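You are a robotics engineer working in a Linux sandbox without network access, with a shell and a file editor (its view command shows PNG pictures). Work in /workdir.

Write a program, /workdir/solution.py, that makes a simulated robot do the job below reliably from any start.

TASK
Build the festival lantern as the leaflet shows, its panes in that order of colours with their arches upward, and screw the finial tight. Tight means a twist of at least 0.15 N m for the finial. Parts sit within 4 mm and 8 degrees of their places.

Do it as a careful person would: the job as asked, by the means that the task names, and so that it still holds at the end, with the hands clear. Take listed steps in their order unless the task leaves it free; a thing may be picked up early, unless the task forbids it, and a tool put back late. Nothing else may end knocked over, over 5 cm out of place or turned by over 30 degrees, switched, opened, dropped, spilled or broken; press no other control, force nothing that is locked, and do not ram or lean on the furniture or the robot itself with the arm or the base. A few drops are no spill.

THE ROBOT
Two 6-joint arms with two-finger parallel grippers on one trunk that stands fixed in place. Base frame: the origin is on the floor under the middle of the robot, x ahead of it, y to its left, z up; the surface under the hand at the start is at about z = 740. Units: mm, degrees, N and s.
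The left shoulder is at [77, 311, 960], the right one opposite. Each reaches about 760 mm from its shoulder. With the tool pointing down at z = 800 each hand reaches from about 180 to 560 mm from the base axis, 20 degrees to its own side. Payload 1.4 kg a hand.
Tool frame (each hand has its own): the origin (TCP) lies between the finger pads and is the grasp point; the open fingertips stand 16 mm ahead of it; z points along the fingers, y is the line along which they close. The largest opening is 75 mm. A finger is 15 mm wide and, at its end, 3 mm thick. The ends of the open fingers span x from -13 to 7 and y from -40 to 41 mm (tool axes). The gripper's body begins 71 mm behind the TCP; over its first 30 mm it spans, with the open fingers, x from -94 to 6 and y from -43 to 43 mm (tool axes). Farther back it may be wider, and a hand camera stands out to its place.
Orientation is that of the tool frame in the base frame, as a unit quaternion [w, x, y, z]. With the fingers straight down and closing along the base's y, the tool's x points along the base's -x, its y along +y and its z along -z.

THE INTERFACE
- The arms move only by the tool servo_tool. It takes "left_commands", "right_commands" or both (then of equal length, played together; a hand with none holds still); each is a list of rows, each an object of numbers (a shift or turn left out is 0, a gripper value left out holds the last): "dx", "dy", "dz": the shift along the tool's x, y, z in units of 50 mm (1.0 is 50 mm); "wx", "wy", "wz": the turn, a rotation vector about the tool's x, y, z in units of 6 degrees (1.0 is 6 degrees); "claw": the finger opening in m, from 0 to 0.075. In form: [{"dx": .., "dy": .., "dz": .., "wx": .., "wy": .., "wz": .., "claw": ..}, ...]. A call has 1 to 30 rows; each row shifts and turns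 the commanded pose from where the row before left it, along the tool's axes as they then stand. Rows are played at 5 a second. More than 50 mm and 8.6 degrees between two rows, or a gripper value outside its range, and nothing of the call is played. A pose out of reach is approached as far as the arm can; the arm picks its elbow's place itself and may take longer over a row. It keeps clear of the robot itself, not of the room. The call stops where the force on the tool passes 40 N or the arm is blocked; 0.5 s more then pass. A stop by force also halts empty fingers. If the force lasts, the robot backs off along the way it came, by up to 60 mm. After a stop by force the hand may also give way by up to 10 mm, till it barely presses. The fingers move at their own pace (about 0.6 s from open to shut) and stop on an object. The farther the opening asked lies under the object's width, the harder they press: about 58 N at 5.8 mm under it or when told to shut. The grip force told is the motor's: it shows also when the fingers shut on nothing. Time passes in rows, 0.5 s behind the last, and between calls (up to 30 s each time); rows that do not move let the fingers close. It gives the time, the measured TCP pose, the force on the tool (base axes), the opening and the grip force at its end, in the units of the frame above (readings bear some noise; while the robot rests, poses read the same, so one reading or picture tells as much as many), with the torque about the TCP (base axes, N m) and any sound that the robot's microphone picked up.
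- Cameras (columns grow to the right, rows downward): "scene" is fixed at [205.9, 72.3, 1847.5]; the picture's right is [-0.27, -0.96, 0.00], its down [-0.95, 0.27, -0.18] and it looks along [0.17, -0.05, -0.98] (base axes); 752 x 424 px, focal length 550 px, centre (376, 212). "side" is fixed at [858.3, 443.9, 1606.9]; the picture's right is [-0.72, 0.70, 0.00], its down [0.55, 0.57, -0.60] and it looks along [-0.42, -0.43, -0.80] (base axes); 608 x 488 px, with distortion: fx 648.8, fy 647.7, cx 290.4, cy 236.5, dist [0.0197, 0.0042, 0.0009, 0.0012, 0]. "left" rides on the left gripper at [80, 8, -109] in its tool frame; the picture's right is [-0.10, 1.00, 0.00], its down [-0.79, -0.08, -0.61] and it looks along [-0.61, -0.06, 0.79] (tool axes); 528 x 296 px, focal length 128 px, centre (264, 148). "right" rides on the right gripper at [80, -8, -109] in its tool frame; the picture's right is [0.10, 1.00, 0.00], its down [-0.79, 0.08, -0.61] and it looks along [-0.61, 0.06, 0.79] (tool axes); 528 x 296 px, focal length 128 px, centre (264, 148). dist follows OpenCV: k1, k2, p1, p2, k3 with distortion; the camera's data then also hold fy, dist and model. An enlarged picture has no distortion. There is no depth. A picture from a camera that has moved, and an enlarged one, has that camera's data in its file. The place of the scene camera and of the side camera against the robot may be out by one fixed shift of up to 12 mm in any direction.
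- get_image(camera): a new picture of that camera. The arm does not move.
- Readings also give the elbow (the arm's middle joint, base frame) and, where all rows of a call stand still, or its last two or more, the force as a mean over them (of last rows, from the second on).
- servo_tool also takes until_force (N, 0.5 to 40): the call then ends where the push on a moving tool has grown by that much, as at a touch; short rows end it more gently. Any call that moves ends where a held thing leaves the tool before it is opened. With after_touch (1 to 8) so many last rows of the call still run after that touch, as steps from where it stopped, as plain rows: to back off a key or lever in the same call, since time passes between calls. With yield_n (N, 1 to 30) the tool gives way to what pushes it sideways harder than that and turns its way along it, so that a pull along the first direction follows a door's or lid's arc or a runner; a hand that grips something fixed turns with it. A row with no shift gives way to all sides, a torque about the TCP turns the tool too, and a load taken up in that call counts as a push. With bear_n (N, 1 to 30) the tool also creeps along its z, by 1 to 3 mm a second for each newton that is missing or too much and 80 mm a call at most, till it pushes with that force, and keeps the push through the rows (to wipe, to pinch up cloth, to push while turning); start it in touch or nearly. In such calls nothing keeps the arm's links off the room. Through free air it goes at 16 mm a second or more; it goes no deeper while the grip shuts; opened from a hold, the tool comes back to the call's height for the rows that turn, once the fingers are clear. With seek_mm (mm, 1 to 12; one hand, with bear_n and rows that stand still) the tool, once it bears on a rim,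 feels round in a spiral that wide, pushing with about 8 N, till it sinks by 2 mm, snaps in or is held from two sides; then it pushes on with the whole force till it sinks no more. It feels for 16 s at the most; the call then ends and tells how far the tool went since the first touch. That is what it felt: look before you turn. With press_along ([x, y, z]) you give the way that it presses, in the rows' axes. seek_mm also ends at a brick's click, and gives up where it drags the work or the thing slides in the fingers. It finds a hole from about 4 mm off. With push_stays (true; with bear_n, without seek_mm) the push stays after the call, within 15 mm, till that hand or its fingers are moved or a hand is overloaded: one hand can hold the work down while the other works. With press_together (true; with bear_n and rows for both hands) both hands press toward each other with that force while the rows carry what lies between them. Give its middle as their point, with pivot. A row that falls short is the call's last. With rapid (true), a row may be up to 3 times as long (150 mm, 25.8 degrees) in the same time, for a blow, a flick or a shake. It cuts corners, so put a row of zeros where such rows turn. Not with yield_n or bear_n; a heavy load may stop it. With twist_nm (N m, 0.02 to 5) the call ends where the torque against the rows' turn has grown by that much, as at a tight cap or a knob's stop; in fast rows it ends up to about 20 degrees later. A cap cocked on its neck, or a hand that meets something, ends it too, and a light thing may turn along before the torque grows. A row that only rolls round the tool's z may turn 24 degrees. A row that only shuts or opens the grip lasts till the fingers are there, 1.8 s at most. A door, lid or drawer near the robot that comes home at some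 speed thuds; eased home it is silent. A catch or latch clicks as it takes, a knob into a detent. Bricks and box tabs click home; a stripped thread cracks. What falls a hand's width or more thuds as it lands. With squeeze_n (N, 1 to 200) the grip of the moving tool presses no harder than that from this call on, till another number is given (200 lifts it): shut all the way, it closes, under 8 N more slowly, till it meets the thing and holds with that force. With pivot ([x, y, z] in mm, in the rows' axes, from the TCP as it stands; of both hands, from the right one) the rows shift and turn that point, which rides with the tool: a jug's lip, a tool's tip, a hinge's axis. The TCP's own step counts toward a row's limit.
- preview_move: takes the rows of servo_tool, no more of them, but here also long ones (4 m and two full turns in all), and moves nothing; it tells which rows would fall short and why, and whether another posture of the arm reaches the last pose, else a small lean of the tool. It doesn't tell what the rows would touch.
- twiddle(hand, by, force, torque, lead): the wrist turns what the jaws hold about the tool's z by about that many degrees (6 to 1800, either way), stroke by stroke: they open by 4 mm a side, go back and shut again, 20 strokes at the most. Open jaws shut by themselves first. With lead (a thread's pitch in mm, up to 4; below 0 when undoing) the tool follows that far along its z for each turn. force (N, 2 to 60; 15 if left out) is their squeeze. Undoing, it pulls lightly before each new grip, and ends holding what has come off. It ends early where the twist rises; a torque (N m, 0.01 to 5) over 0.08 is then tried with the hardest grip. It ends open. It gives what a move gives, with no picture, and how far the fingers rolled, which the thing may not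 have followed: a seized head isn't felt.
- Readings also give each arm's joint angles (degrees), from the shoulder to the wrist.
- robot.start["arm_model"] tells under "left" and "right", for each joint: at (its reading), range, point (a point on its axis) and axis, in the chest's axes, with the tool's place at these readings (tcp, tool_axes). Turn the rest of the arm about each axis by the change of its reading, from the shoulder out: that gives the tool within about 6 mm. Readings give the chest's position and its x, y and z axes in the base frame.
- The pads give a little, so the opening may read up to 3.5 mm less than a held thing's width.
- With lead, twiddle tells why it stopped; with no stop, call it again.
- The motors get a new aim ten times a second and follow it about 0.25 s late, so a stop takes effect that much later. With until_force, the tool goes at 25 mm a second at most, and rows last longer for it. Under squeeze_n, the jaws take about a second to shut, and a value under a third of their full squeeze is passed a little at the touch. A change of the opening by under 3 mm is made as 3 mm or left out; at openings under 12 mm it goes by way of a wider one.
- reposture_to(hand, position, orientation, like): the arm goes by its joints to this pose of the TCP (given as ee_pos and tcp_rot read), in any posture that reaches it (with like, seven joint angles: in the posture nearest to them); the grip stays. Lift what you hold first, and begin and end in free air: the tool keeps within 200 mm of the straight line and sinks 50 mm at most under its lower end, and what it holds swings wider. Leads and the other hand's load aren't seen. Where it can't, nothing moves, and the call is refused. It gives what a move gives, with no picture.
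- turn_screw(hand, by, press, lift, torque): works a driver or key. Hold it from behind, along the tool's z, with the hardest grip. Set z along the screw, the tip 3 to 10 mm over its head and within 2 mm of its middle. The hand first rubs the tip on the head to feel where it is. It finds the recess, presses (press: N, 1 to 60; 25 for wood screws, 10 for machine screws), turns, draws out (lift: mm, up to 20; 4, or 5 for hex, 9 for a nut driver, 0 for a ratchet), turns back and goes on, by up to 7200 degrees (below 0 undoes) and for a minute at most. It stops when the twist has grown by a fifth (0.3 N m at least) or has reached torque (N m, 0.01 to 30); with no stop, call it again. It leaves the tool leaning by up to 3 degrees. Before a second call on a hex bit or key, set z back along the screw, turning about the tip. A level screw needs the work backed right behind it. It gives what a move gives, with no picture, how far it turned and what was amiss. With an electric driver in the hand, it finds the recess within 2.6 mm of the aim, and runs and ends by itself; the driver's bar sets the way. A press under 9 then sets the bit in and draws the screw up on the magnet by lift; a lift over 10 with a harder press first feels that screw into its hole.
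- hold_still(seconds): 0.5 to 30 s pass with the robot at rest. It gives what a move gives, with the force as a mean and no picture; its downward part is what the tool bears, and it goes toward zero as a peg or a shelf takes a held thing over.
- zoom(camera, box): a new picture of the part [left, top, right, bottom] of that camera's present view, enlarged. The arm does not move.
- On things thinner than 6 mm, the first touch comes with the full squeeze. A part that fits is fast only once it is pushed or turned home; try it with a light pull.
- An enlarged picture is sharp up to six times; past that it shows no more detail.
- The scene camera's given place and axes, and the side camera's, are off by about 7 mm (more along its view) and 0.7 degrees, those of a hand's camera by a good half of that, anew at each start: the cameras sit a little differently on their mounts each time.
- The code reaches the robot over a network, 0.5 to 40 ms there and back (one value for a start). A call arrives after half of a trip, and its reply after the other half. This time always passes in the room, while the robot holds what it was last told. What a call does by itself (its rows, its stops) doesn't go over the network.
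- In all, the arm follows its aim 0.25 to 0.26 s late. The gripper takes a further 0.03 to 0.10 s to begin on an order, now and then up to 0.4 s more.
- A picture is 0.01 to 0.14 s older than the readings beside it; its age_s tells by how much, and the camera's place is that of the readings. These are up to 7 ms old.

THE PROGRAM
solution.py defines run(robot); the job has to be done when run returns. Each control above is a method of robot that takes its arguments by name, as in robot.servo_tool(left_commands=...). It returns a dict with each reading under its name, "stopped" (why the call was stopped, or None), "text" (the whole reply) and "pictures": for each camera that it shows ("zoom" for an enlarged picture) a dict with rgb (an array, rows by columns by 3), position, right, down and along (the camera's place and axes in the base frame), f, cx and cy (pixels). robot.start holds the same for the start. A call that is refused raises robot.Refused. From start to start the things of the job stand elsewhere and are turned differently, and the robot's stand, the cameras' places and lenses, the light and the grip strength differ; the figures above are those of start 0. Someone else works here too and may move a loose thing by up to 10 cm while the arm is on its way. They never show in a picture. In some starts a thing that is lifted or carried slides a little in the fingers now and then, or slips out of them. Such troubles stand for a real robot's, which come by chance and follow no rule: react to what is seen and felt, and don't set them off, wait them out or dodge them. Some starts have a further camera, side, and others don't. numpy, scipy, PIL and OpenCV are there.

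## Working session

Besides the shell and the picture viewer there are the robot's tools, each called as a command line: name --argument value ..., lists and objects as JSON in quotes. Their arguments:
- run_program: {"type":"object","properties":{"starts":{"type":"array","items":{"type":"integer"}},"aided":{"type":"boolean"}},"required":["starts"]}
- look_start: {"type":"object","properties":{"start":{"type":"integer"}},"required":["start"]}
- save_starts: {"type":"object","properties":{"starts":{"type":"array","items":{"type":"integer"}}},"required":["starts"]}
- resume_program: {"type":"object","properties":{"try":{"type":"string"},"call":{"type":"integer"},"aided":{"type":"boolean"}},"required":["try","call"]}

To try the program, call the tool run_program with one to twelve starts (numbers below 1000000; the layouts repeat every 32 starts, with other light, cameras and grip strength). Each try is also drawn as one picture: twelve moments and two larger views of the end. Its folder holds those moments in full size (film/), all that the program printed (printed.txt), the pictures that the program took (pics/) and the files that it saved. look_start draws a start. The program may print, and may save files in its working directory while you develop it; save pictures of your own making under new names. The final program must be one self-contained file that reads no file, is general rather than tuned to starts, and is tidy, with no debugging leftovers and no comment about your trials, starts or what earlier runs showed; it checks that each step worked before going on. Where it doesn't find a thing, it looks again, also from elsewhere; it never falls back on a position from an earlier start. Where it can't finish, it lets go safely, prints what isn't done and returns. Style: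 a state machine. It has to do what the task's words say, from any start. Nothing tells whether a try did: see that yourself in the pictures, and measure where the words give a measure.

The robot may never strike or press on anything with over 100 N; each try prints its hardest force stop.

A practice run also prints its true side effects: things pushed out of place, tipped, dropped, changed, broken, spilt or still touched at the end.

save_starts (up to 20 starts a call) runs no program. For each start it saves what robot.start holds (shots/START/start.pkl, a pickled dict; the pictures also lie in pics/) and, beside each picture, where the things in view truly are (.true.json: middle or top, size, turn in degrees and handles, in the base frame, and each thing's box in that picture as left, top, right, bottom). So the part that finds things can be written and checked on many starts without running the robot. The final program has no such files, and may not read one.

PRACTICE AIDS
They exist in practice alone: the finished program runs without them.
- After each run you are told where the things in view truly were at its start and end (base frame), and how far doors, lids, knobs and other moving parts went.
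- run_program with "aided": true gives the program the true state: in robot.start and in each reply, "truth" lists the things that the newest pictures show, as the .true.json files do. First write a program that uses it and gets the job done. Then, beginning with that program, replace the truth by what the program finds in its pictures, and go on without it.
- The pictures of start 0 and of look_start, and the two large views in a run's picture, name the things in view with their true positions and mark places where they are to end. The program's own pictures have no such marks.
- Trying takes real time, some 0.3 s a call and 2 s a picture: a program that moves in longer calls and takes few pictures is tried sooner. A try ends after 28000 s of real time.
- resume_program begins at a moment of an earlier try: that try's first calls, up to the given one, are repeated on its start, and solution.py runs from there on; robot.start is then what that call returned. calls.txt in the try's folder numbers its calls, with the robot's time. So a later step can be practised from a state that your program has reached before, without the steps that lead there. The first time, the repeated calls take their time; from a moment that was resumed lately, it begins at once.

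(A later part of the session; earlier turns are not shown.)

```bash
cd /workdir && sed -n 1,420p src/k_job.py
```

```text
# ---------------------------------------------------------------------------- the job

class State(enum.Enum):
    (SURVEY, CHOOSE, PLAN, FETCH, CARRY, FIT, RELEASE, CHECK, THREAD, REACH, REGRIP, RUN_DOWN, TIGHTEN,
     RECOVER, SEARCH, FINISH, GIVE_UP, END) = range(18)


@dataclasses.dataclass(eq=False)
class Step:
    """What the leaflet asks for at one spot, and the part that sits there."""
    name: str
    spot: Spot
    part: Part = None


def leaflet(room, shoulder):
    """The steps in the leaflet's order. Among pillars and among panes, those farthest from a shoulder come first."""
    def far_first(steps):
        return sorted(steps, key=lambda step: -norm(step.spot.T[:2, 3] - shoulder[:2]))

    base, kit = room.base, {part.name: part for part in room.parts}
    pillars = [Step('pillar', Spot(pose(polar(SOCKET_RADIUS, angle, FLOOR_Z)), 12, 0.2, base)) for angle in range(30, 360, 60)]
    panes = [Step(PANE_COLOURS[angle // 60 % 3], Spot(spun(angle, polar(SLOT_RADIUS, angle, FLOOR_Z)), 12, 0.4, base,
                                                      [[15 * UP, polar(aside, angle, 19)] for aside in (18, -18)]))
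             for angle in range(0, 360, 60)]
    return [Step('holder', Spot(pose(FLOOR_Z * UP), 4.4, 0.5, base)),
            Step('candle', Spot(pose(8 * UP), 8, 0.5, kit['holder'])),
            *far_first(pillars), *far_first(panes),
            Step('ring', Spot(pose(106 * UP), 16, 1.5, base)),
            Step('dome', Spot(pose(5 * UP), 7, 1.2, kit['ring'])),
            Step('bead', Spot(pose(68 * UP), 22, 0.4, kit['dome'])),
            Step('finial', Spot(pose(88.6 * UP), 0, 0.3, kit['dome']))]


class Job:
    LOOSE = ('dome', 'ring', 'candle', 'holder', 'bead', 'finial')
    PATIENCE = 14   # how many setbacks one step may have
    SEATED = 82.5   # the finial's height on the dome when it is down on the bead
    TIGHT = 0.24    # N m: what the leaflet asks for, and a share for the joints' friction
    LIGHT_PUSH, FIRM_PUSH = 6.0, 22.0   # N: they keep the dome from turning along with the finial
    witness = None

    def __init__(self, robot):
        self.robot = robot
        self.arms = [Arm(robot, side) for side in ('left', 'right')]
        self.overhead = Eye(robot, 'scene')
        self.room = self.steps = self.step = self.part = self.arm = self.take = self.put = self.asides = None
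        self.setbacks = self.misfits = 0

    def run(self, state=State.SURVEY):
        while state is not State.END:
            try:
                state = getattr(self, state.name.lower())()
            except (Setback, self.robot.Refused, np.linalg.LinAlgError) as setback:
                print(f'Setback: {setback}')
                self.setbacks += 1
                last_resort = {State.GIVE_UP: State.FINISH, State.FINISH: State.END}
                state = last_resort.get(state, State.RECOVER if self.setbacks <= self.PATIENCE else State.GIVE_UP)

    # looking

    def scene(self, *without):
        return self.room.scene(*without) + [body for arm in self.arms for body in (arm.tool, arm.eye.body)]

    def onlookers(self, arm, point):
        """The arms whose cameras have a near view of a point: this one, and the other if it watches the lantern."""
        return [arm] + [self.witness] * (self.witness not in (None, arm) and norm(point[:2]) < 130)

    def observe(self, arm, focus, radius, parts=None, coarse=False, wobble=1.0):
        """Looks through the hands' cameras, and corrects the poses of the hands and of some parts."""
        parts, base = parts or {}, self.room.base
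        doubt, scene, onlookers = arm.doubt(wobble), self.scene(), self.onlookers(arm, focus)
        marks = self.room.fixtures + [part for part in self.room.parts if part.steady and part not in parts]
        views = [arm.eye.look()] + [each.eye.zoom(focus, radius) for each in onlookers]
        pixels = math.sqrt(np.trace(doubt[:3, :3])) + 3 * math.sqrt(np.trace(doubt[3:, 3:]))
        Match(views[:1], scene, {arm.tool: doubt}, [each for each in (24, 16, 10, 6) if each < 3 * pixels] + [4], marks)
        if coarse:
            Match(views[1:], scene, parts, [20, 14, 9], list(parts), 4.0)
        if Match(views[:1], scene, {base: [1, 1, 0.01, 0.01, 0.01, 1]}, [4], [base]).support()[1] < 0.6:
            Match(views[:1], scene, {base: [15, 15, 0.01, 0.01, 0.01, 8]}, [24, 16, 10, 6, 4], [base])
        free = {arm.tool: doubt, base: [0.5, 0.5, 0.01, 0.01, 0.01, 0.3], **parts}
        free.update({each.tool: [0.2, 0.2, 0.2, 0.04, 0.04, 0.04] for each in onlookers[1:]})
        match = Match(views, scene, free, [7, 5, 4], marks + list(parts))
        arm.learn(arm.tool.T, match.doubt(arm.tool))
        return views, match

    def calibrate(self, arm):
        """Finds where a hand's camera sits, from the fingertips, and gets a first idea of the arm's faults."""
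        for place, tilt, swing in (((370, 200, 960), 25, 0), ((400, 130, 930), 35, 25), ((380, 200, 920), 15, -20)):
            self.travel(arm, self.posture(arm, place, tilt, swing), 50)
            if not arm.ready:
                self.observe(arm, arm.tool.T[:3, 3], 100)
                tips = Body('fingertips', arm.tool.solids[2::3], parent=arm.tool)
                view = arm.eye.zoom(carry(arm.tool.T, [-10, 0, 0]), 42)
                Match([view], self.scene(), {arm.eye.body: [3.5, 3.5, 3.5, 0.35, 0.35, 0.35]},
                      [24, 16, 10, 6, 4], [tips], 3.0)
                arm.forget()
                arm.ready = True
            self.observe(arm, np.zeros(3), 110)

    def sight(self, part, shift):
        """Looks at a resting part that may be off by so much."""
        arm, eye = self.arm, self.arm.eye.body.world[:3, 3]
        if part.steady:
            doubt = part.doubt((0.25, 0.25, 0.1), 0.6, about=np.zeros(3))
        elif not part.perched and abs(part.height_over_ground(part.T)) < 4:
            doubt = part.doubt((shift, shift, 0.25), 0.15 if part.level(2.5) else 2 * shift, 2.5 * shift)
            part.land(eye)
        else:
            doubt = part.doubt((shift, shift, min(shift, 2) / 2), 2 * shift, 2.5 * shift)
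        views, match = self.observe(arm, part.centre, part.radius + 22 + 3 * shift, {part: doubt}, shift >= 3)
        if not borne_out(part, match, views[1:], self.scene(part)):
            raise Setback(f'the {part.name} is not where it was')

    def watch(self, wobble=1.0):
        """Looks at the part in the hand, and at what it goes onto. Gives its shift from its seat."""
        arm, part, bearer, before = self.arm, self.part, self.put.spot.parent, self.part.T
        onlookers = self.onlookers(arm, part.centre)
        parts = {part: part.doubt_in_hand(1.2 * len(onlookers))}
        while isinstance(bearer, Part) and norm(part.world[:3, 3] - self.put.seat[:3, 3]) < 60:
            parts[bearer] = bearer.doubt((0.7, 0.7, 0.1), 0.1)
            bearer = bearer.parent
        _, match = self.observe(arm, part.world[:3, 3], max(40, 0.8 * part.radius + 15), parts, wobble=wobble)
        if not arm.grips(self.put.grip.width):
            raise Setback(f'the {part.name} has left the fingers')
        faint = part.name == 'bead' or (self.put.grip.width < 10 and len(onlookers) == 1)   # white on white, or edge on
        if not faint and (match.support(part)[1] < 0.6 or part.slide_from(before) > 2):
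            views, seen = [each.eye.zoom(part.centre, part.radius + 25) for each in onlookers], part.T
            poses = [PADS @ from_step([0, 0, 0, 0, angle, 0]) @ inverse(PADS) @ shifted(before, -down * arm.tool.T[2, :3])
                     for down in (0, 6) for angle in (0, -9, 9, -18, 18, -28, 28, -40, 40)]
            if not find_among(views, part, self.scene(part), [seen] + poses, lambda: part.doubt_in_hand(3)):
                raise Setback(f'the {part.name} is not to be seen in the hand')
            if part.slide_from(before) > 7:
                raise Setback(f'the {part.name} has slid in the fingers')
        return part.world[:3, 3] - self.put.seat[:3, 3]

    def lift(self):
        """How high the highest point of the held part's foot is over its seat."""
        height = self.watch(2)[2]
        return height + self.part.half_width * norm(np.cross(self.part.world[:3, 2], self.put.seat[:3, 2]))

    def identify(self, part):
        """Works out from near by how a part lies. Tells whether that is about as it was thought to."""
        centre, axis, reach = part.centre, part.T[:3, 2], part.radius + 30
        views, _ = self.observe(self.arm, centre, reach + 15)
        if not find_part(views[1:], part, self.scene(part), centre - reach, centre + reach, expected=True):
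            raise Setback(f'the {part.name} is not where it was')
        part.known = True
        return norm(part.centre - centre) < 15 and angle_between(part.T[:3, 2], axis) < 15

    def overview(self):
        """Enlarged pictures of the table from above, with the arms out of the way."""
        for arm in self.arms:
            self.park(arm)
        self.overhead.look()
        middles = (-40, 230), (-40, -60), (-40, -350), (190, -350), (190, 150), (-40, -560)
        return [self.overhead.zoom((x, y, 20), 215) for x, y in middles]

    def vantages(self):
        """Further sets of pictures of the table, from the hands' cameras in one place after another."""
        for arm, place in itertools.product(self.arms[::-1], ((430, 130, 1020), (450, 400, 1000), (300, 150, 1020))):
            self.employ(arm)
            self.travel(arm, self.posture(arm, place, 15), 75)
            self.observe(arm, np.zeros(3), 110, wobble=3)
            x, y, _ = arm.eye.body.world[:3, 3]
            yield [arm.eye.zoom((x + ahead, y + aside, 0), 130) for ahead in (20, 220) for aside in (-110, 110)]

    def locate(self, part, overview):
        """Searches the whole table for a part."""
        part.known = part.perched = False
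        for views in itertools.chain([overview], self.vantages()):
            if find_part(views, part, self.scene(part)):
                return
        raise Setback(f'the {part.name} is not to be seen')

    # moving

    def posture(self, arm, place, tilt, swing=0):
        """The joint angles for a place in the robot's frame (on the arm's own side), with the hand tilted outward."""
        place = np.multiply(place, [1, arm.outward, 1])
        rotation = turn([0, 0, heading(place - arm.linkage.root) - swing * arm.outward]) @ DOWN @ turn([0, -tilt, 0])
        return arm.linkage.solve(pose(place, rotation)) + arm.faults[:6]

    def partner(self, arm):
        return self.arms[arm is self.arms[0]]

    def travel(self, arm, joints, gap=None):
        way = route(self.room, arm, joints, arm.gap if gap is None else max(gap, arm.gap))
        if arm is self.arm and self.witness and arm.distance(way, self.witness) < ELBOW_ROOM:
            self.park(self.witness)
        arm.follow(way, gap)

    def park(self, arm):
        joints = self.posture(arm, (190, 500, 1000), 0)
        if arm is self.witness:
            self.witness = None
        if np.abs(joints - arm.joints).max() > 6:
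            self.travel(arm, joints)

    def employ(self, arm):
        """Makes an arm the one that works."""
        for each in self.arms:
            if not each.ready:
                self.park(self.partner(each))
                self.calibrate(each)
        if arm is not self.arm:
            self.park(self.partner(arm))
            self.arm, self.witness = arm, None

    def post_witness(self):
        """Brings the other hand's camera to where it sees the work from the side."""
        other = self.partner(self.arm)
        joints = None if self.witness else lookout(self.room, other, self.arm)
        if joints is not None:
            self.travel(other, joints, 75)
            for wobble in (3, 1):
                self.observe(other, np.zeros(3), 110, wobble=wobble)
            self.witness = other

    def bring(self, shift, free=True):
        """Moves the held part to a shift from its seat. The hand turns only where that is worth it."""
        arm, goal = self.arm, shifted(self.put.seat, shift)
        if not free or apart(goal, self.part.world)[1] < 0.8:
            arm.glide(shifted(arm.tool.T, (goal - self.part.world)[:3, 3]), 4, free)
        else:
            arm.glide(goal @ inverse(self.part.T), 4, free)

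    def steer(self, shift, within):
        """Brings the held part to a shift from its seat, and corrects it by sight."""
        for _ in range(7):
            self.bring(shift)
            off = self.watch(2) - shift
            if norm(off[:2]) < within and abs(off[2]) < 2:
                break

    def restance(self, stance, spot, grip=None):
        stance = Planner(self.room, self.arms, self.part).stance(stance.arm, grip or stance.grip, spot)
        if not stance:
            raise Setback(f'the hand has no room for the {self.part.name}')
        return stance

    def source(self, part):
        """The spot that a part is taken from."""
        spot = self.step.spot
        if norm(part.world[:3, 3] - spot.world[:3, 3]) < spot.mouth + 5:
            return Spot(part.world, spot.mouth, ways=spot.ways if spot.slot else None)
        return Spot(part.world, 12 if part.name in PANE_COLOURS + ('pillar',) else 0)

    def holding(self):
        """The grip as it truly is."""
        return dataclasses.replace(self.put.grip, T=inverse(self.part.T))

    def book(self, spot):
        """Notes that the part sits at a spot, and gives the state that follows."""
        part = self.part
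        part.T = min(spot.world @ likenesses(part.name), key=lambda T: apart(T, part.T)[1])
        doubt = part.doubt((spot.play, spot.play, 0.1), 0.15, 1, np.zeros(3))
        self.observe(self.arm, part.centre, part.radius + 20, {part: doubt})
        part.steady, part.perched = True, False
        if spot is not self.step.spot:
            return State.PLAN
        part.attach(spot.parent)
        self.step.part = part
        return State.CHOOSE

    # the states

    def survey(self):
        eye, seen = self.overhead, self.overhead.body.T
        eye.body.T = inverse(find_board(eye.look(), 749)) @ seen
        self.settle_board(seen)
        views = self.overview()
        Match([eye.wide], self.room.scene(), {eye.body: [25, 25, 25, 1.5, 1.5, 1.5]}, [14, 8, 5])
        Match(views, self.room.scene(), {eye.body: [10, 10, 10, 0.6, 0.6, 0.6]}, [6, 4])
        self.settle_board(seen)
        for T in PANE_STANDS:
            panes = [Part(colour, T, True) for colour in PANE_COLOURS]
            self.room.parts.append(max(panes, key=lambda pane: evidence(views[0], pane, self.room.fixtures)[0]))
        loose = [Part(name) for name in self.LOOSE]
        for part in loose:
            if find_part(views, part, self.scene()):
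                self.room.parts.append(part)
        for part in loose:
            if part not in self.room.parts:
                self.locate(part, [])
                self.room.parts.append(part)
        self.steps = leaflet(self.room, carry(self.arms[0].foot, self.arms[0].linkage.root))
        return State.CHOOSE

    def settle_board(self, seen):
        board = seen @ inverse(self.overhead.body.T)
        board = spun(heading(board[:3, 0]), board[:3, 3])
        self.room = Room(board, find_leaflet(self.overhead.wide))
        self.room.parts = [Part('pillar', T, True) for T in PILLAR_STANDS]
        for arm in self.arms:
            arm.board = board
            arm.locate()

    def choose(self):
        step = next((step for step in self.steps if step.part is None), None)
        if step is not self.step:
            self.step, self.part, self.take, self.setbacks, self.misfits = step, None, None, 0, 0
            self.asides, self.room.mishaps = itertools.cycle((0, 0, 1.2, -1.2, 2.2, -2.2)), []
        return State.PLAN if step else State.FINISH

    def plan(self):
        goal = self.step.spot
        if self.arm and self.arm.load:
            held = dataclasses.replace(self.put, grip=self.holding(), cost=0.0)
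            _, _, put = Planner(self.room, self.arms, self.part).next_move([held], goal, self.misfits < 2)
            if not put:
                raise Setback(f'the {self.part.name} cannot be put anywhere as it is held')
            self.put = put
            return State.CARRY
        used = [step.part for step in self.steps]
        parts = sorted((part for part in self.room.parts if part.name == self.step.name and part not in used),
                       key=lambda part: part.steady * (1000 + part.T[0, 3] + 0.1 * part.T[1, 3]))
        best = (np.inf, None, None)
        for k, part in enumerate(parts):
            if best[1] and (k > 1 or not self.part.steady):
                break
            for part.T in part.guises():
                planner = Planner(self.room, self.arms, part)
                move = planner.next_move(planner.holds(self.source(part)), goal)
                if move[0] < best[0] - 1:
                    best, self.part, guise = move, part, part.T
        if not best[1]:
            self.part = parts[0]
            raise Setback(f'no hand can bring the {self.step.name} to its place')
        _, self.take, self.put = best
        self.part.T, self.misfits = guise, 0
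        return State.FETCH

    def fetch(self):
        arm, part, grip = self.take.arm, self.part, self.take.grip
        self.employ(arm)
        near = arm.joints_for(shifted(self.take.tool, self.take.back))
        above = raised(arm, near, 40)
        self.travel(arm, near if above is None else above, self.take.opening)
        if not (part.steady or part.perched or part.known or self.identify(part)):
            return State.PLAN
        self.sight(part, 5 if part.steady else 3)
        take = self.take = self.restance(self.take, self.source(part))
        self.travel(arm, arm.joints_for(shifted(take.tool, take.back)))
        hold = take.likeness @ grip.T
        self.sight(part, 1.5)
        for _ in range(6):
            arm.glide(part.world @ hold)
            self.sight(part, 1)
            off = to_step(inverse(part.world @ hold) @ arm.tool.T)
            if abs(off[1]) < 0.8 and norm(off[:3]) < (1.1 if grip.short else 1.8):
                break
        if grip.scrape:
            arm.glide(shifted(part.world @ hold, -2.5 * UP), 4, False)
        arm.shut(grip.squeeze)
        if not arm.grips(grip.width):
            arm.open(take.opening)
            arm.glide(shifted(arm.tool.T, take.back))
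            raise Setback(f'the fingers have missed the {part.name}')
        nominal = inverse(PADS) @ inverse(hold)
        part.attach(arm.tool)
        slide = to_step(inverse(PADS) @ part.T @ inverse(nominal)) * [1, 0, 1, 0, 1, 0]
        part.T = PADS @ from_step(slide) @ nominal
        arm.load, part.steady, part.perched, part.known = part, False, False, False
        start = arm.tool.T
        for shift in take.way:
            arm.glide(shifted(start, shift), 5, shift is take.way[-1])
        self.watch()
        return State.CARRY

    def carry(self):
        put = self.put = self.restance(self.put, self.put.spot, self.holding())
        self.travel(self.arm, self.arm.joints_for(shifted(put.tool, put.way[-1])))
        if put.spot.parent:
            self.post_witness()
        self.watch()
        return State.FIT

    def fit(self):
        put, mouth = self.put, self.put.spot.mouth
        if put.spot.slot:
            self.steer(put.way[-1], 1.0)
        trial = max(mouth - 4, put.short)
        for _ in range(6):
            aside = next(self.asides) if mouth else 0
            sight = unit((self.part.world - self.arm.eye.body.world)[:3, 3] * [1, 1, 0])
            self.steer(put.way[0] + aside * sight, 0.9 if put.spot.parent or mouth else 3)
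            if not mouth:
                break
            self.bring(trial * UP + aside * sight, False)
            if self.lift() < (trial + mouth) / 2 + 0.4:
                break
        else:
            self.misfits += 1
            raise Setback(f'the {self.part.name} does not go in')
        if not put.short:
            self.bring(-1.8 * UP * (put.seat[2, 3] < 50), False)
            if self.lift() > 2.8:
                self.misfits += 1
                raise Setback(f'the {self.part.name} does not go home')
        return State.RELEASE

    def straighten(self):
        """Stands a seated pillar upright, for one that is let go leaning rocks and may jump from its socket."""
        arm, part = self.arm, self.part
        for _ in range(6):
            seat, held = self.put.seat[:3, 3], carry(part.world, 70 * UP)
            part.attach(None)
            part.T = pose(seat, swing_onto(part.T[:3, 2], held - seat) @ part.T[:3, :3])
            self.observe(arm, part.centre, part.radius + 10, {part: part.doubt((0.25, 0.25, 0.15), 2, 0.1, np.zeros(3))}, wobble=2)
            lean = part.T[:3, 2] * [1, 1, 0]
            part.attach(arm.tool)
            if norm(lean) < math.radians(0.75):
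                break
            arm.glide(shifted(arm.tool.T, -70 * lean - 1.8 * UP), 4, False)

    def sway(self):
        """How far the roof stands off the middle of the base."""
```

```bash
cd /workdir && sed -n 420,660p src/k_job.py
```

```text
        """How far the roof stands off the middle of the base."""
        ring = next(part for part in self.room.parts if part.name == 'ring')
        return (ring.world - self.room.base.world)[:3, 3] * [1, 1, 0]

    def unsway(self):
        """Moves the hand till it no longer holds the roof aside, which makes the pillars lean."""
        for _ in range(5):
            if norm(self.sway()) < 1.8:
                break
            self.arm.glide(shifted(self.arm.tool.T, -self.sway()), 4, False)
            self.watch(2)

    def release(self):
        arm, part, put = self.arm, self.part, self.put
        if part.name == 'finial' and put.spot is self.step.spot:
            return State.THREAD
        if part.name == 'pillar' and put.spot.mouth:
            self.straighten()
        if put.seat[2, 3] > 50:
            self.unsway()
        arm.load = None
        part.attach(None)
        part.T = put.spot.world @ put.likeness
        arm.open(put.opening)
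        arm.glide(shifted(arm.tool.T, put.back), 8)
        return State.CHECK

    def check(self):
        part, spot = self.part, self.put.spot
        if not spot.mouth:
            self.identify(part)
            return State.PLAN
        views, match = self.observe(self.arm, part.centre, part.radius + 20, {part: part.doubt((1, 1, 2), 4)}, wobble=3)
        if not (borne_out(part, match, views[1:], self.scene(part)) and spot.holds(part)):
            raise Setback(f'the {part.name} does not sit in its place')
        return self.book(spot)

    def stroke(self, angles, push=0.0, free=False):
        """Swings the hand through these angles about the lantern's axis, ending with this push."""
        centre = self.room.base.world[:3, 3] * [1, 1, 0] + self.part.world[2, 3] * UP + self.trim
        way = self.arm.joints_for(np.array([spun(angle, centre) @ self.hold for angle in angles]))
        self.arm.follow(list(way), free=free, push=push)
        self.angle = angles[-1]

    def swing(self, goal, push=0.0, free=False):
        self.stroke(np.linspace(self.angle, goal, math.ceil(abs(goal - self.angle) / 6 + 0.01) + 1)[1:], push, free)

    def watch_roof(self):
        """Looks at the finial on its stud, and at how the roof is swayed and twisted. Tells whether the finial shows."""
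        finial = self.part
        dome, ring = finial.parent, finial.parent.parent
        finial.T = pose(finial.T[2, 3] * UP)
        parts = {finial: finial.doubt((0.3, 0.3, 0.8), 0.5), dome: dome.doubt((0.4, 0.4, 0.1), 0.1),
                 ring: ring.doubt((1.2, 1.2, 0.1), 0.1, 2.5)}
        return self.observe(self.arm, finial.world[:3, 3] - 15 * UP, 60, parts, wobble=2)[1].shows(finial)

    def centre_roof(self):
        """Looks, and trims the hand's way so that it does not hold the roof aside."""
        self.watch_roof()
        self.trim = self.trim - 0.6 * self.sway()

    def twist(self):
        """How far the roof is turned against the base."""
        return wrap(heading(self.part.parent.parent.T[:3, 0]), 60)

    def ease(self):
        """Lets the roof come back to the middle and square, takes the push off and opens the fingers."""
        for _ in range(6):
            if self.twist() > -2.5:
                break
            self.swing(self.angle + min(5, -self.twist()), self.arm.push)
            self.centre_roof()
        self.trim = np.zeros(3)
        for _ in range(4):
            self.stroke([self.angle] * math.ceil(self.arm.push / 3 + 1))
            self.centre_roof()
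            if norm(self.sway()) < 2.2:
                break
        self.arm.open(STROKE_OPENING)
        self.trim = np.zeros(3)

    def thread(self):
        """Starts the thread, in the grip that has brought the finial."""
        arm, part, dome = self.arm, self.part, self.put.spot.parent
        self.park(self.partner(arm))
        self.hold = pose(rotation=swing_onto(part.world[:3, 2], UP) @ part.world[:3, :3]) @ inverse(part.T)
        self.angle, self.trim = 0.0, (dome.world - self.room.base.world)[:3, 3] * [1, 1, 0]
        low, high = swing_range(self.room, arm, self.put.seat[:3, 3], self.hold, self.LIGHT_PUSH)
        self.stroke([0, 0], self.LIGHT_PUSH / 2)
        self.swing(np.clip(low + 60, 0, high), self.LIGHT_PUSH / 2)
        self.swing(low, self.LIGHT_PUSH)
        self.stroke([low] * 2)
        if norm(self.watch(2)[:2]) > 2 or angle_between(part.world[:3, 2], UP) > 8:
            self.swing(high)
            raise Setback('the finial has not caught the thread')
        self.unsway()
        arm.load, self.heights, self.dragged = None, [], False
        part.attach(dome)
        arm.open(STROKE_OPENING)
        return State.REACH

    def reach(self):
        """Brings the hand that has the longest stroke to the finial."""
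        self.step_back()
        arms = [self.arm, self.partner(self.arm)]
        arm, self.hold, *self.ends = best_strokes(self.room, arms, self.part.world[:3, 3], self.FIRM_PUSH)
        self.employ(arm)
        self.angle, self.trim = 0.0, np.zeros(3)
        T = pose(self.part.world[:3, 3]) @ self.hold
        self.travel(arm, arm.joints_for(shifted(T, 36 * unit(0.5 * UP - T[:3, 2]))), STROKE_OPENING)
        self.observe(arm, self.part.centre, 60, wobble=3)
        if not self.watch_roof():
            self.part.attach(None)
            raise Setback('the finial is not on its stud')
        arm.glide(pose(self.part.world[:3, 3]) @ self.hold)
        return State.REGRIP

    def step_back(self):
        """Takes the open hand away from the finial."""
        T = self.arm.tool.T
        if norm(T[:3, 3] - self.part.centre) < 30:
            self.arm.glide(shifted(T, 32 * unit(0.5 * UP - T[:3, 2])))

    def regrip(self):
        arm, part = self.arm, self.part
        if len(self.heights) > 50:
            return State.GIVE_UP
        self.swing(self.ends[1], free=True)
        for _ in range(4):
            if not self.watch_roof():
                raise Setback('the finial is not to be seen')
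            goal = spun(self.angle, part.world[:3, 3]) @ self.hold
            if apart(arm.tool.T, goal)[0] < 1.8:
                break
            arm.glide(goal)
        self.heights.append(part.T[2, 3])
        down = self.dragged and np.mean(self.heights[-2:]) < self.SEATED + 1.5
        stalled = len(self.heights) > 7 and np.mean(self.heights[-7:-4]) - np.mean(self.heights[-3:]) < 0.4
        arm.shut(45 if down or stalled else 25)
        if not arm.grips(self.put.grip.width):
            raise Setback('the fingers have missed the finial')
        return State.TIGHTEN if down or stalled else State.RUN_DOWN

    def run_down(self):
        self.stroke([self.angle] * 2, self.LIGHT_PUSH)
        self.swing(self.ends[0], self.LIGHT_PUSH)
        self.centre_roof()
        self.dragged = self.twist() < -2
        self.ease()
        return State.REGRIP

    def tighten(self):
        arm, torques = self.arm, [0.0]
        for push in np.linspace(0, self.FIRM_PUSH, 4)[1:]:
            self.stroke([self.angle] * 3, push)
            self.centre_roof()
        while self.angle > self.ends[0] and min(torques[-2:]) < self.TIGHT:
            self.swing(max(self.angle - (12 if torques[-1] < 0.15 else 6), self.ends[0]), self.FIRM_PUSH)
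            self.centre_roof()
            torques.append(arm.twist_about(self.part.world[:3, 3]) * (self.twist() < -1.5))
        self.ease()
        if min(torques[-2:]) < self.TIGHT:
            return State.REGRIP
        print(f'The finial is tight: {np.mean(torques[-2:]):.2f} N m.')
        self.step_back()
        self.step.part = self.part
        return State.CHOOSE

    def recover(self):
        arm, part = self.arm, self.part
        if not self.steps:
            return State.SURVEY
        if not arm or not part:
            return State.CHOOSE
        self.room.mishaps.append(arm.tool.T)
        if part.name == 'finial' and part.rides_on(self.room.base):
            arm.follow([arm.joints] * 4, free=False)
            arm.open(STROKE_OPENING)
            return State.REACH
        if arm.load and not arm.grips(self.put.grip.width):
            arm.load = None
            part.attach(None)
            near = norm((part.world - self.put.seat)[:2, 3]) < 12
            part.T = self.put.seat if near else part.resting(part.centre, part.T[:3, :3])
        elif arm.load:
            off = part.world[:3, 3] - self.put.seat[:3, 3]
            if norm(off[:2]) < 10 and off[2] < self.put.way[-1][2]:
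                start = shifted(arm.tool.T, -off[2] * UP)
                for shift in self.put.way:
                    arm.glide(shifted(start, shift), 5, False)
            return State.PLAN
        return State.SEARCH

    def search(self):
        """Looks for the part where it last was or where it came from, and then all over the table."""
        arm, part = self.arm, self.part
        part.steady = False
        self.robot.hold_still(seconds=2)
        for last in [part.T] + [self.take.seat] * bool(self.take and self.take.spot.mouth and self.take.seat[2, 2] > 0.9):
            part.T = last
            views, _ = self.observe(arm, part.centre, part.radius + 35)
            poses = [pose(last[:3, 3] + up * UP, turn(polar(lean, angle)) @ last[:3, :3])
                     for up, lean in ((0, 0), (8, 0), (3, 9), (5, 18)) for angle in range(0, 360, 45 if lean else 360)]
            if find_among(views[1:], part, self.scene(part), poses, lambda: part.doubt((3, 3, 1.5), 6)):
                for spot in [self.step.spot] + free_stands(self.room, part):
                    if spot.holds(part):
                        return self.book(spot)
                upright = part.name in PANE_COLOURS + ('pillar',) and part.T[2, 2] > 0.7
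                part.perched, part.known = upright or part.height_over_ground(part.T) > 5, False
                return State.PLAN
        self.locate(part, self.overview())
        return State.PLAN

    def give_up(self):
        """Sets down what the hand holds."""
        arm = self.arm
        if arm and arm.load:
            planner = Planner(self.room, self.arms, self.part)
            put = next(filter(None, (planner.stance(arm, self.holding(), rest) for rest in planner.rests())), None)
            if put:
                self.travel(arm, arm.joints_for(shifted(put.tool, put.way[-1])))
            arm.play([shifted(arm.aim, -10 * k * UP) for k in range(1, 30)], until_force=6)
            arm.load = None
            self.part.attach(None)
        if arm:
            arm.open(min(arm.gap + 14, 75))
            arm.glide(shifted(arm.tool.T, 30 * unit(UP - arm.tool.T[:3, 2])))
        return State.FINISH

    def finish(self):
        missing = [step.name for step in self.steps if step.part is None] if self.steps else ['the whole lantern']
        print('Not done: ' + ', '.join(missing) if missing else 'The lantern is built.')
        for arm in self.arms:
            self.park(arm)
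        return State.END


def run(robot):
    Job(robot).run()
```

```bash
cd /workdir && cat src/j_plan.py
```

```text
# ---------------------------------------------------------------------------- planning

DOWN = np.diag([-1.0, 1.0, -1.0])   # fingers down, the camera toward the robot


@dataclasses.dataclass(frozen=True, eq=False)
class Grip:
    """A way to hold a part."""
    T: np.ndarray           # the tool's pose in the part's frame
    width: float
    cost: float
    squeeze: float = 30.0
    spare: float = 16.0     # how much wider than the part the fingers open to take it
    short: float = 0.0      # how far above its seat a pane has to be let go, for the pillars are in the way
    scrape: bool = False    # whether the fingertips have to touch the ground


def pinch(point, tilt, pad, spin=0):
    """The tool's pose that puts a place (x, z) of the pads on a point. A positive tilt lowers the camera's side."""
    rotation = turn([0, 0, spin]) @ DOWN @ turn([0, -tilt, 0])
    return pose(point - rotation @ [pad[0], 0, pad[1]], rotation)


@functools.cache
def grips_for(name):
    def fan(point, reach, width, tilts=range(-140, 141, 10), spin=0, cost=0.0, **more):
        point = point * UP if np.isscalar(point) else np.array(point)
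        return [Grip(pinch(point, tilt, (0.8, reach), spin), width, cost + min(abs(tilt) / 45, 2) ** 2, **more)
                for tilt in tilts]

    if name in PANE_COLOURS:
        faces = [grip for aside, tilts in ((0, range(-30, 31, 10)), (8, range(25, 46, 5)), (14, range(40, 56, 5)))
                 for grip in fan((0, aside, 79), 12, 4, tilts, 90, aside / 8, spare=14.0)]
        edges = [Grip(pinch((0, 0, 86 - EDGE_HOLD), tilt, (5.7 if tilt > 0 else -4.0, 16)), 47, 3 + abs(tilt) / 45,
                      squeeze=15.0, spare=12.0, short=EDGE_HOLD + 5.5) for tilt in (-45, -35, 25, 35, 45, 55)]
        flat = [Grip(pinch((1.3 * side, 0, height), side * tilt, (6.7 if side * (tilt - 90) > 0 else -5.0, 16)), 47,
                     8 + abs(tilt - 90) / 20 + abs(height - 70) / 15, squeeze=25.0, spare=12.0, scrape=True)
                for side in (1, -1) for tilt in (45, 56, 62, 70, 80, 90, 105, 120, 135) for height in (70, 45, 20)]
        return faces + edges + flat
    return {
        'holder': fan(11, 12, 46, spare=18.0),
        'candle': fan(22, 10, 38, spare=18.0),
        'pillar': fan(74, 6, 14.4) + [grip for height, cost in ((76, 3.0), (56, 4.0), (34, 6.0))
                                      for grip in fan(height, 13.5, 14.4, range(-135, 136, 10), cost=cost)],
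        'ring': [grip for spin in (90, 270) for grip in fan((58.4, 0, 7.5), 13.5, 25.2, range(-45, 46, 5), spin, squeeze=45.0)],
        'dome': fan(63, 12, 17.6, range(-60, 61, 5), squeeze=45.0),
        'bead': fan(8.5, 12.5, 25.2, range(-140, 141, 5)),
        'finial': fan(9, 12.5, 25.5, range(-140, 141, 5), squeeze=40.0),
    }[name]


EDGE_HOLD = 4.5     # how much of a pane's side edges the fingertips take


@functools.cache
def likenesses(name):
    """The turns about its own axis that leave a part looking the same."""
    return np.array([spun(angle) for angle in range(0, 360, 180 if name in PANE_COLOURS else 60 if name == 'ring' else 10)])


class Spot(Body):
    """Where a part rests or is to rest.

    mouth is how far it goes into what takes it, and play how far it can lie off the middle there.
    Each way lists shifts by which it can come and go.
    """

    def __init__(self, T, mouth=0.0, play=0.3, parent=None, ways=None):
        super().__init__('spot', (), T, parent)
        self.mouth, self.play, self.slot = mouth, play, ways is not None
        self.ways = ways or [[(mouth + 3) * UP, (mouth + 20) * UP]]

    def holds(self, part):
        """Whether a part sits here."""
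        return (self.mouth > 0 and norm(part.world[:3, 3] - self.world[:3, 3]) < 3.5 + self.play
                and angle_between(part.world[:3, 2], self.world[:3, 2]) < 4)


@dataclasses.dataclass(frozen=True, eq=False)
class Stance:
    """How a hand holds a part at a spot."""
    arm: Arm
    grip: Grip
    spot: Spot
    likeness: np.ndarray    # how the part is turned on the spot
    way: list               # the shifts by which it comes and goes
    back: np.ndarray        # the shift by which the open hand comes and goes
    cost: float

    @property
    def seat(self):
        return self.spot.world @ self.likeness

    @property
    def tool(self):
        return self.seat @ self.grip.T

    @property
    def short(self):
        return self.grip.short * self.spot.slot

    @property
    def opening(self):
        """How wide the fingers open there."""
        return min(75.0, self.grip.width + (EASE if self.short else self.grip.spare))


def free_stands(room, part):
    """The stands that would take a part."""
    stands = PILLAR_STANDS if part.name == 'pillar' else PANE_STANDS if part.name in PANE_COLOURS else []
    others = np.concatenate([carry(other.world, other.skin) for other in room.parts if other is not part])
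    return [Spot(T, 12) for T in stands if np.linalg.norm(others - T[:3, 3] - 12 * UP, axis=1).min() > 6 + part.half_width]


class Planner:
    """Finds hands, grips and stances for one part, among the other things as they stand."""

    LEAST_MARGIN = 3.0

    def __init__(self, room, arms, part):
        self.room, self.arms, self.part = room, arms, part
        self.obstacles = room.obstacles(part)

    def reachable(self, arm, grip, spot):
        """The stances that the joints allow, with the cost of their postures; the cheapest first."""
        turns = likenesses(self.part.name)
        tools = spot.world @ turns @ grip.T
        tools[:, 2, 3] += grip.short * spot.slot
        tips = tools[:, None, :3, 3] + HAND_CORNERS @ tools[:, :3, :3].swapaxes(1, 2)
        above = (tips[..., 2] - ground(tips)).min(1) > 0.3
        turns, tools = turns[above], tools[above]
        if not len(turns):
            return []
        backs = 32 * unit(UP - tools[:, :3, 2])
        found = []
        for way in spot.ways:
            poses = np.repeat(tools[None], len(way) + 2, 0)
            poses[1, :, :3, 3] += backs
            poses[2:, :, :3, 3] += np.array(way)[:, None] - grip.short * spot.slot * UP
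            joints = arm.joints_for(poses)
            margin = arm.margin(joints).min(0)
            cost = 30 / np.maximum(margin, 1) + ((joints[0, :, 4] - 90) / 45) ** 2 + (joints[0, :, 5] / 90) ** 2
            for T in self.room.mishaps:
                cost += 7 * ((np.abs(tools[:, :3, 3] - T[:3, 3]).max(1) < 45) & ((tools[:, :3, :3] * T[:3, :3]).sum((1, 2)) > 2.93))
            found += [(Stance(arm, grip, spot, turns[i], way, backs[i], cost[i]), joints[:, i])
                      for i in np.flatnonzero(margin > self.LEAST_MARGIN)]
        return sorted(found, key=lambda each: each[0].cost)

    def crowding(self, stance, joints):
        """The cost of how near to other things a stance brings the hand."""
        shut, wide = round(stance.grip.width), round(stance.opening)
        checks = [(joints[0], shut), (joints[0], shut if stance.short else wide), (joints[1], wide)]
        least = Room.FAR
        for posture, gap in checks + [(posture, shut) for posture in joints[2:]]:
            below, around = self.room.clearance(stance.arm, posture, [Bulk.of_hand(gap)], self.obstacles)
            least = min(least, around)
            if below < 0.3 or least < 0.5:
                return np.inf
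        return 60 / (least + 1) - 60 / (Room.FAR + 1)

    def stance(self, arm, grip, spot, limit=np.inf):
        """The cheapest stance of a hand with a grip at a spot; None if there is none under the limit."""
        best = None
        for stance, joints in self.reachable(arm, grip, spot)[:14]:
            if stance.cost >= limit:
                break
            cost = stance.cost + self.crowding(stance, joints)
            if cost < limit:
                best, limit = dataclasses.replace(stance, cost=cost), cost
        return best

    def holds(self, spot):
        """The best stance at a spot for each hand and grip that has one."""
        stances = [self.stance(arm, grip, spot) for arm in self.arms for grip in grips_for(self.part.name)]
        return sorted(filter(None, stances), key=lambda stance: stance.cost + stance.grip.cost)

    def link(self, holds, spot, limit=np.inf):
        """The cheapest way to have the part at a spot in one of these holds, as (cost, hold, stance at the spot)."""
        best = (limit, None, None)
        for hold in holds:
            cost = hold.cost + hold.grip.cost
            other = self.stance(hold.arm, hold.grip, spot, best[0] - cost)
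            if other:
                best = (cost + other.cost, hold, other)
        return best

    def rests(self):
        """Free spots where the part can be set down, the handiest first."""
        part, stands = self.part, free_stands(self.room, self.part)
        places = np.mgrid[-165:90:35, -370:380:37].reshape(2, -1).T
        free = np.linalg.norm(places[:, None] - self.obstacles[::5, :2], axis=2).min(1) - part.radius
        handy = np.abs(places[:, 1]) / 6 + np.abs(carry(self.arms[0].board, np.c_[places, 0 * free])[:, 0] - 390)
        chosen = []
        for i in np.argsort(handy - 2 * np.minimum(free, 70)):
            inside = (places[i] - part.radius > MAT_LOW).all() and (places[i] + part.radius < MAT_HIGH).all()
            if inside and free[i] > 22 and len(chosen) < 6 and all(norm(places[i] - other) > 60 for other in chosen):
                chosen.append(places[i])
        rotations = [] if stands else [UPRIGHT]
        if part.world[2, 2] < 0.5 and part.name not in ('ring', 'dome'):
            rotations += [turn([0, 0, angle]) @ LYING for angle in range(0, 360, 30)]
        return stands + [Spot(part.resting(place, rotation)) for place in chosen for rotation in rotations]

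    def transfer(self, takes, goal, direct=True):
        """The next move that brings the part to its goal, at once or by way of a rest: (cost, take, put)."""
        best = self.link(takes, goal) if direct else (np.inf, None, None)
        source = self.part.world
        puts = self.holds(goal) if takes and best[0] > DETOUR else []
        for rest in self.rests() if puts else []:
            if apart(rest.T, source)[0] > 25 or angle_between(rest.T[:3, 2], source[:3, 2]) > 15:
                more, onward, _ = self.link(puts, rest, best[0] - DETOUR / 2 - takes[0].cost)
                cost, take, put = self.link(takes, rest, best[0] - DETOUR / 2 - more) if onward else (0, None, None)
                if take and cost + more + DETOUR / 2 < best[0]:
                    best = (cost + more + DETOUR / 2, take, put)
        return best

    def next_move(self, takes, goal, direct=True):
        """As transfer; where that finds no way, a move toward a stand, or at least to a handier rest."""
        best = self.transfer(takes, goal, direct)
        if takes and not best[1] and self.part.world[2, 2] < 0.9:
            for stand in free_stands(self.room, self.part)[:3]:
                cost, take, put = self.transfer(takes, stand)
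                best = min(best, (cost + 2 * DETOUR, take, put), key=lambda move: move[0])
        if takes and not best[1]:
            for rest in self.rests():
                cost, take, put = self.link(takes, rest, best[0] - 4 * DETOUR)
                if take and apart(rest.T, self.part.world)[0] > 40:
                    best = (cost + 4 * DETOUR, take, put)
        return best


DETOUR = 32.0       # from this cost on, a rest on the way is considered
ELBOW_ROOM = 140.0  # how far the two arms keep apart, from middle to middle
STROKE_OPENING = 42 # how wide the fingers are when they swing back round the finial
EASE = 3.0          # how much the fingers open to let go in a narrow place
HAND_CORNERS = np.array([(x, y, z) for x, z in ((6.7, 16), (-5, 16), (-98, -50), (108, -102), (108, -140)) for y in (-4, 4)])


def raised(arm, joints, height):
    """The joint angles that put the hand so much higher, leaning outward no more than its reach asks; or None."""
    T = shifted(arm.pose_at(joints), height * UP)
    axis = unit(np.cross(T[:3, 3] - carry(arm.foot, arm.linkage.root), UP))
    options = arm.joints_for(np.array([pose(T[:3, 3], turn(axis * lean) @ T[:3, :3]) for lean in range(0, 70, 2)]))
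    enough = np.flatnonzero(arm.margin(options) >= min(5.0, arm.margin(joints)))
    return options[enough[0]] if len(enough) else None


def divided(arm, a, b, pace):
    """Joint angles from a to b, so close that the hand moves no more than pace from one to the next."""
    poses = [arm.pose_at(joints) for joints in np.linspace(a, b, 7)]
    fastest = max(max(far, 4.2 * angle) for far, angle in map(apart, poses, poses[1:]))
    return list(np.linspace(a, b, math.ceil(6 * fastest / pace + 1e-6) + 1)[1:])


def route(room, arm, goal, gap):
    """A free way for an arm to these joint angles: up, across and down, as a list of joint angles for each row."""
    bulks = [Bulk.of_hand(round(gap))] + ([Bulk.of_load(arm.load)] if arm.load else [])
    obstacles = room.obstacles()

    def clearance(joints):
        return min(room.clearance(arm, joints, bulks, obstacles))

    def ladder(foot):
        rungs = [(foot, clearance(foot))]
        for height in range(20, 260, 20):
            rung = raised(arm, foot, height)
            if rung is None or np.abs(rung - rungs[-1][0]).max() > 30 or clearance(rung) < min(rungs[0][1] - 1.5, 1.0):
                break
            rungs.append((rung, clearance(rung)))
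        return rungs

    up, down = ladder(arm.joints), ladder(goal)
    for need in (15, 8, 3):
        for i, j in sorted(itertools.product(range(len(up)), range(len(down))), key=sum):
            if min(up[i][1], down[j][1]) < need:
                continue
            across = divided(arm, up[i][0], down[j][0], 10.0)
            if all(clearance(across[k]) >= need for k in np.argsort(np.arange(len(across)) * 0.618 % 1)):
                legs = [(a[0], b[0], min(a[1], b[1])) for rungs in (up[:i + 1], down[j::-1]) for a, b in zip(rungs, rungs[1:])]
                way = [divided(arm, a, b, np.clip(1.5 * room_left, 7, 22)) for a, b, room_left in legs]
                way.insert(i, [up[i][0]] + divided(arm, up[i][0], down[j][0], 1.5 * need + 5) + [down[j][0]])
                return sum(way, [])
    raise Setback(f'no free way for the {arm.side} arm')


def lookout(room, arm, worker):
    """Joint angles from which an arm's camera sees the lantern, clear of the arm that works there; or None."""
    home = heading(carry(arm.foot, arm.linkage.root))
    bulks, obstacles = [Bulk.of_hand(75)], room.obstacles()
    for far, aside, tilt in itertools.product((320, 370, 430), (15, 0, 30, 45, 60), (25, 15, 35)):
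        azimuth = home - aside * arm.outward
        rotation = turn([0, 0, azimuth + 180]) @ DOWN @ turn([0, -tilt, 0])
        joints = arm.joints_for(pose(polar(far, azimuth, 260) - rotation @ arm.eye.body.T[:3, 3], rotation))
        if (arm.margin(joints) > 5 and arm.distance([joints], worker) > ELBOW_ROOM + 30
                and min(room.clearance(arm, joints, bulks, obstacles)) > 20):
            return joints
    return None


def swing_range(room, arm, centre, hold, push):
    """How far a hand can swing to either side about the upright through a point, where it has this hold and push."""
    bulks, obstacles, ends = [Bulk.of_hand(STROKE_OPENING)], room.obstacles(), []
    for sense in (-1, 1):
        ends.append(0)
        for angle in range(0, 67, 6):
            joints = arm.joints_for(spun(sense * angle, centre) @ hold)
            if (arm.margin(joints) < 6 or arm.margin(joints + arm.lead(joints, push)) < 4
                    or min(room.clearance(arm, joints, bulks, obstacles)) < 2):
                break
            ends[-1] = sense * angle
    return ends


def best_strokes(room, arms, centre, push):
    """The hand and the hold that can turn the finial farthest in one stroke, and the two ends of that stroke."""
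    options = []
    for arm, tilt in itertools.product(arms, (50, 45, 55, 40, 60, 65)):
        outward = heading(centre - carry(arm.foot, arm.linkage.root))
        hold = spun(outward) @ pinch(10 * UP, tilt, (0.8, 12.5))
        low, high = swing_range(room, arm, centre, hold, push)
        options.append((min(high - low, 120) - abs(tilt - 50) - 3 * arms.index(arm), arm, hold, low, high))
    return max(options, key=lambda option: option[0])[1:]
```

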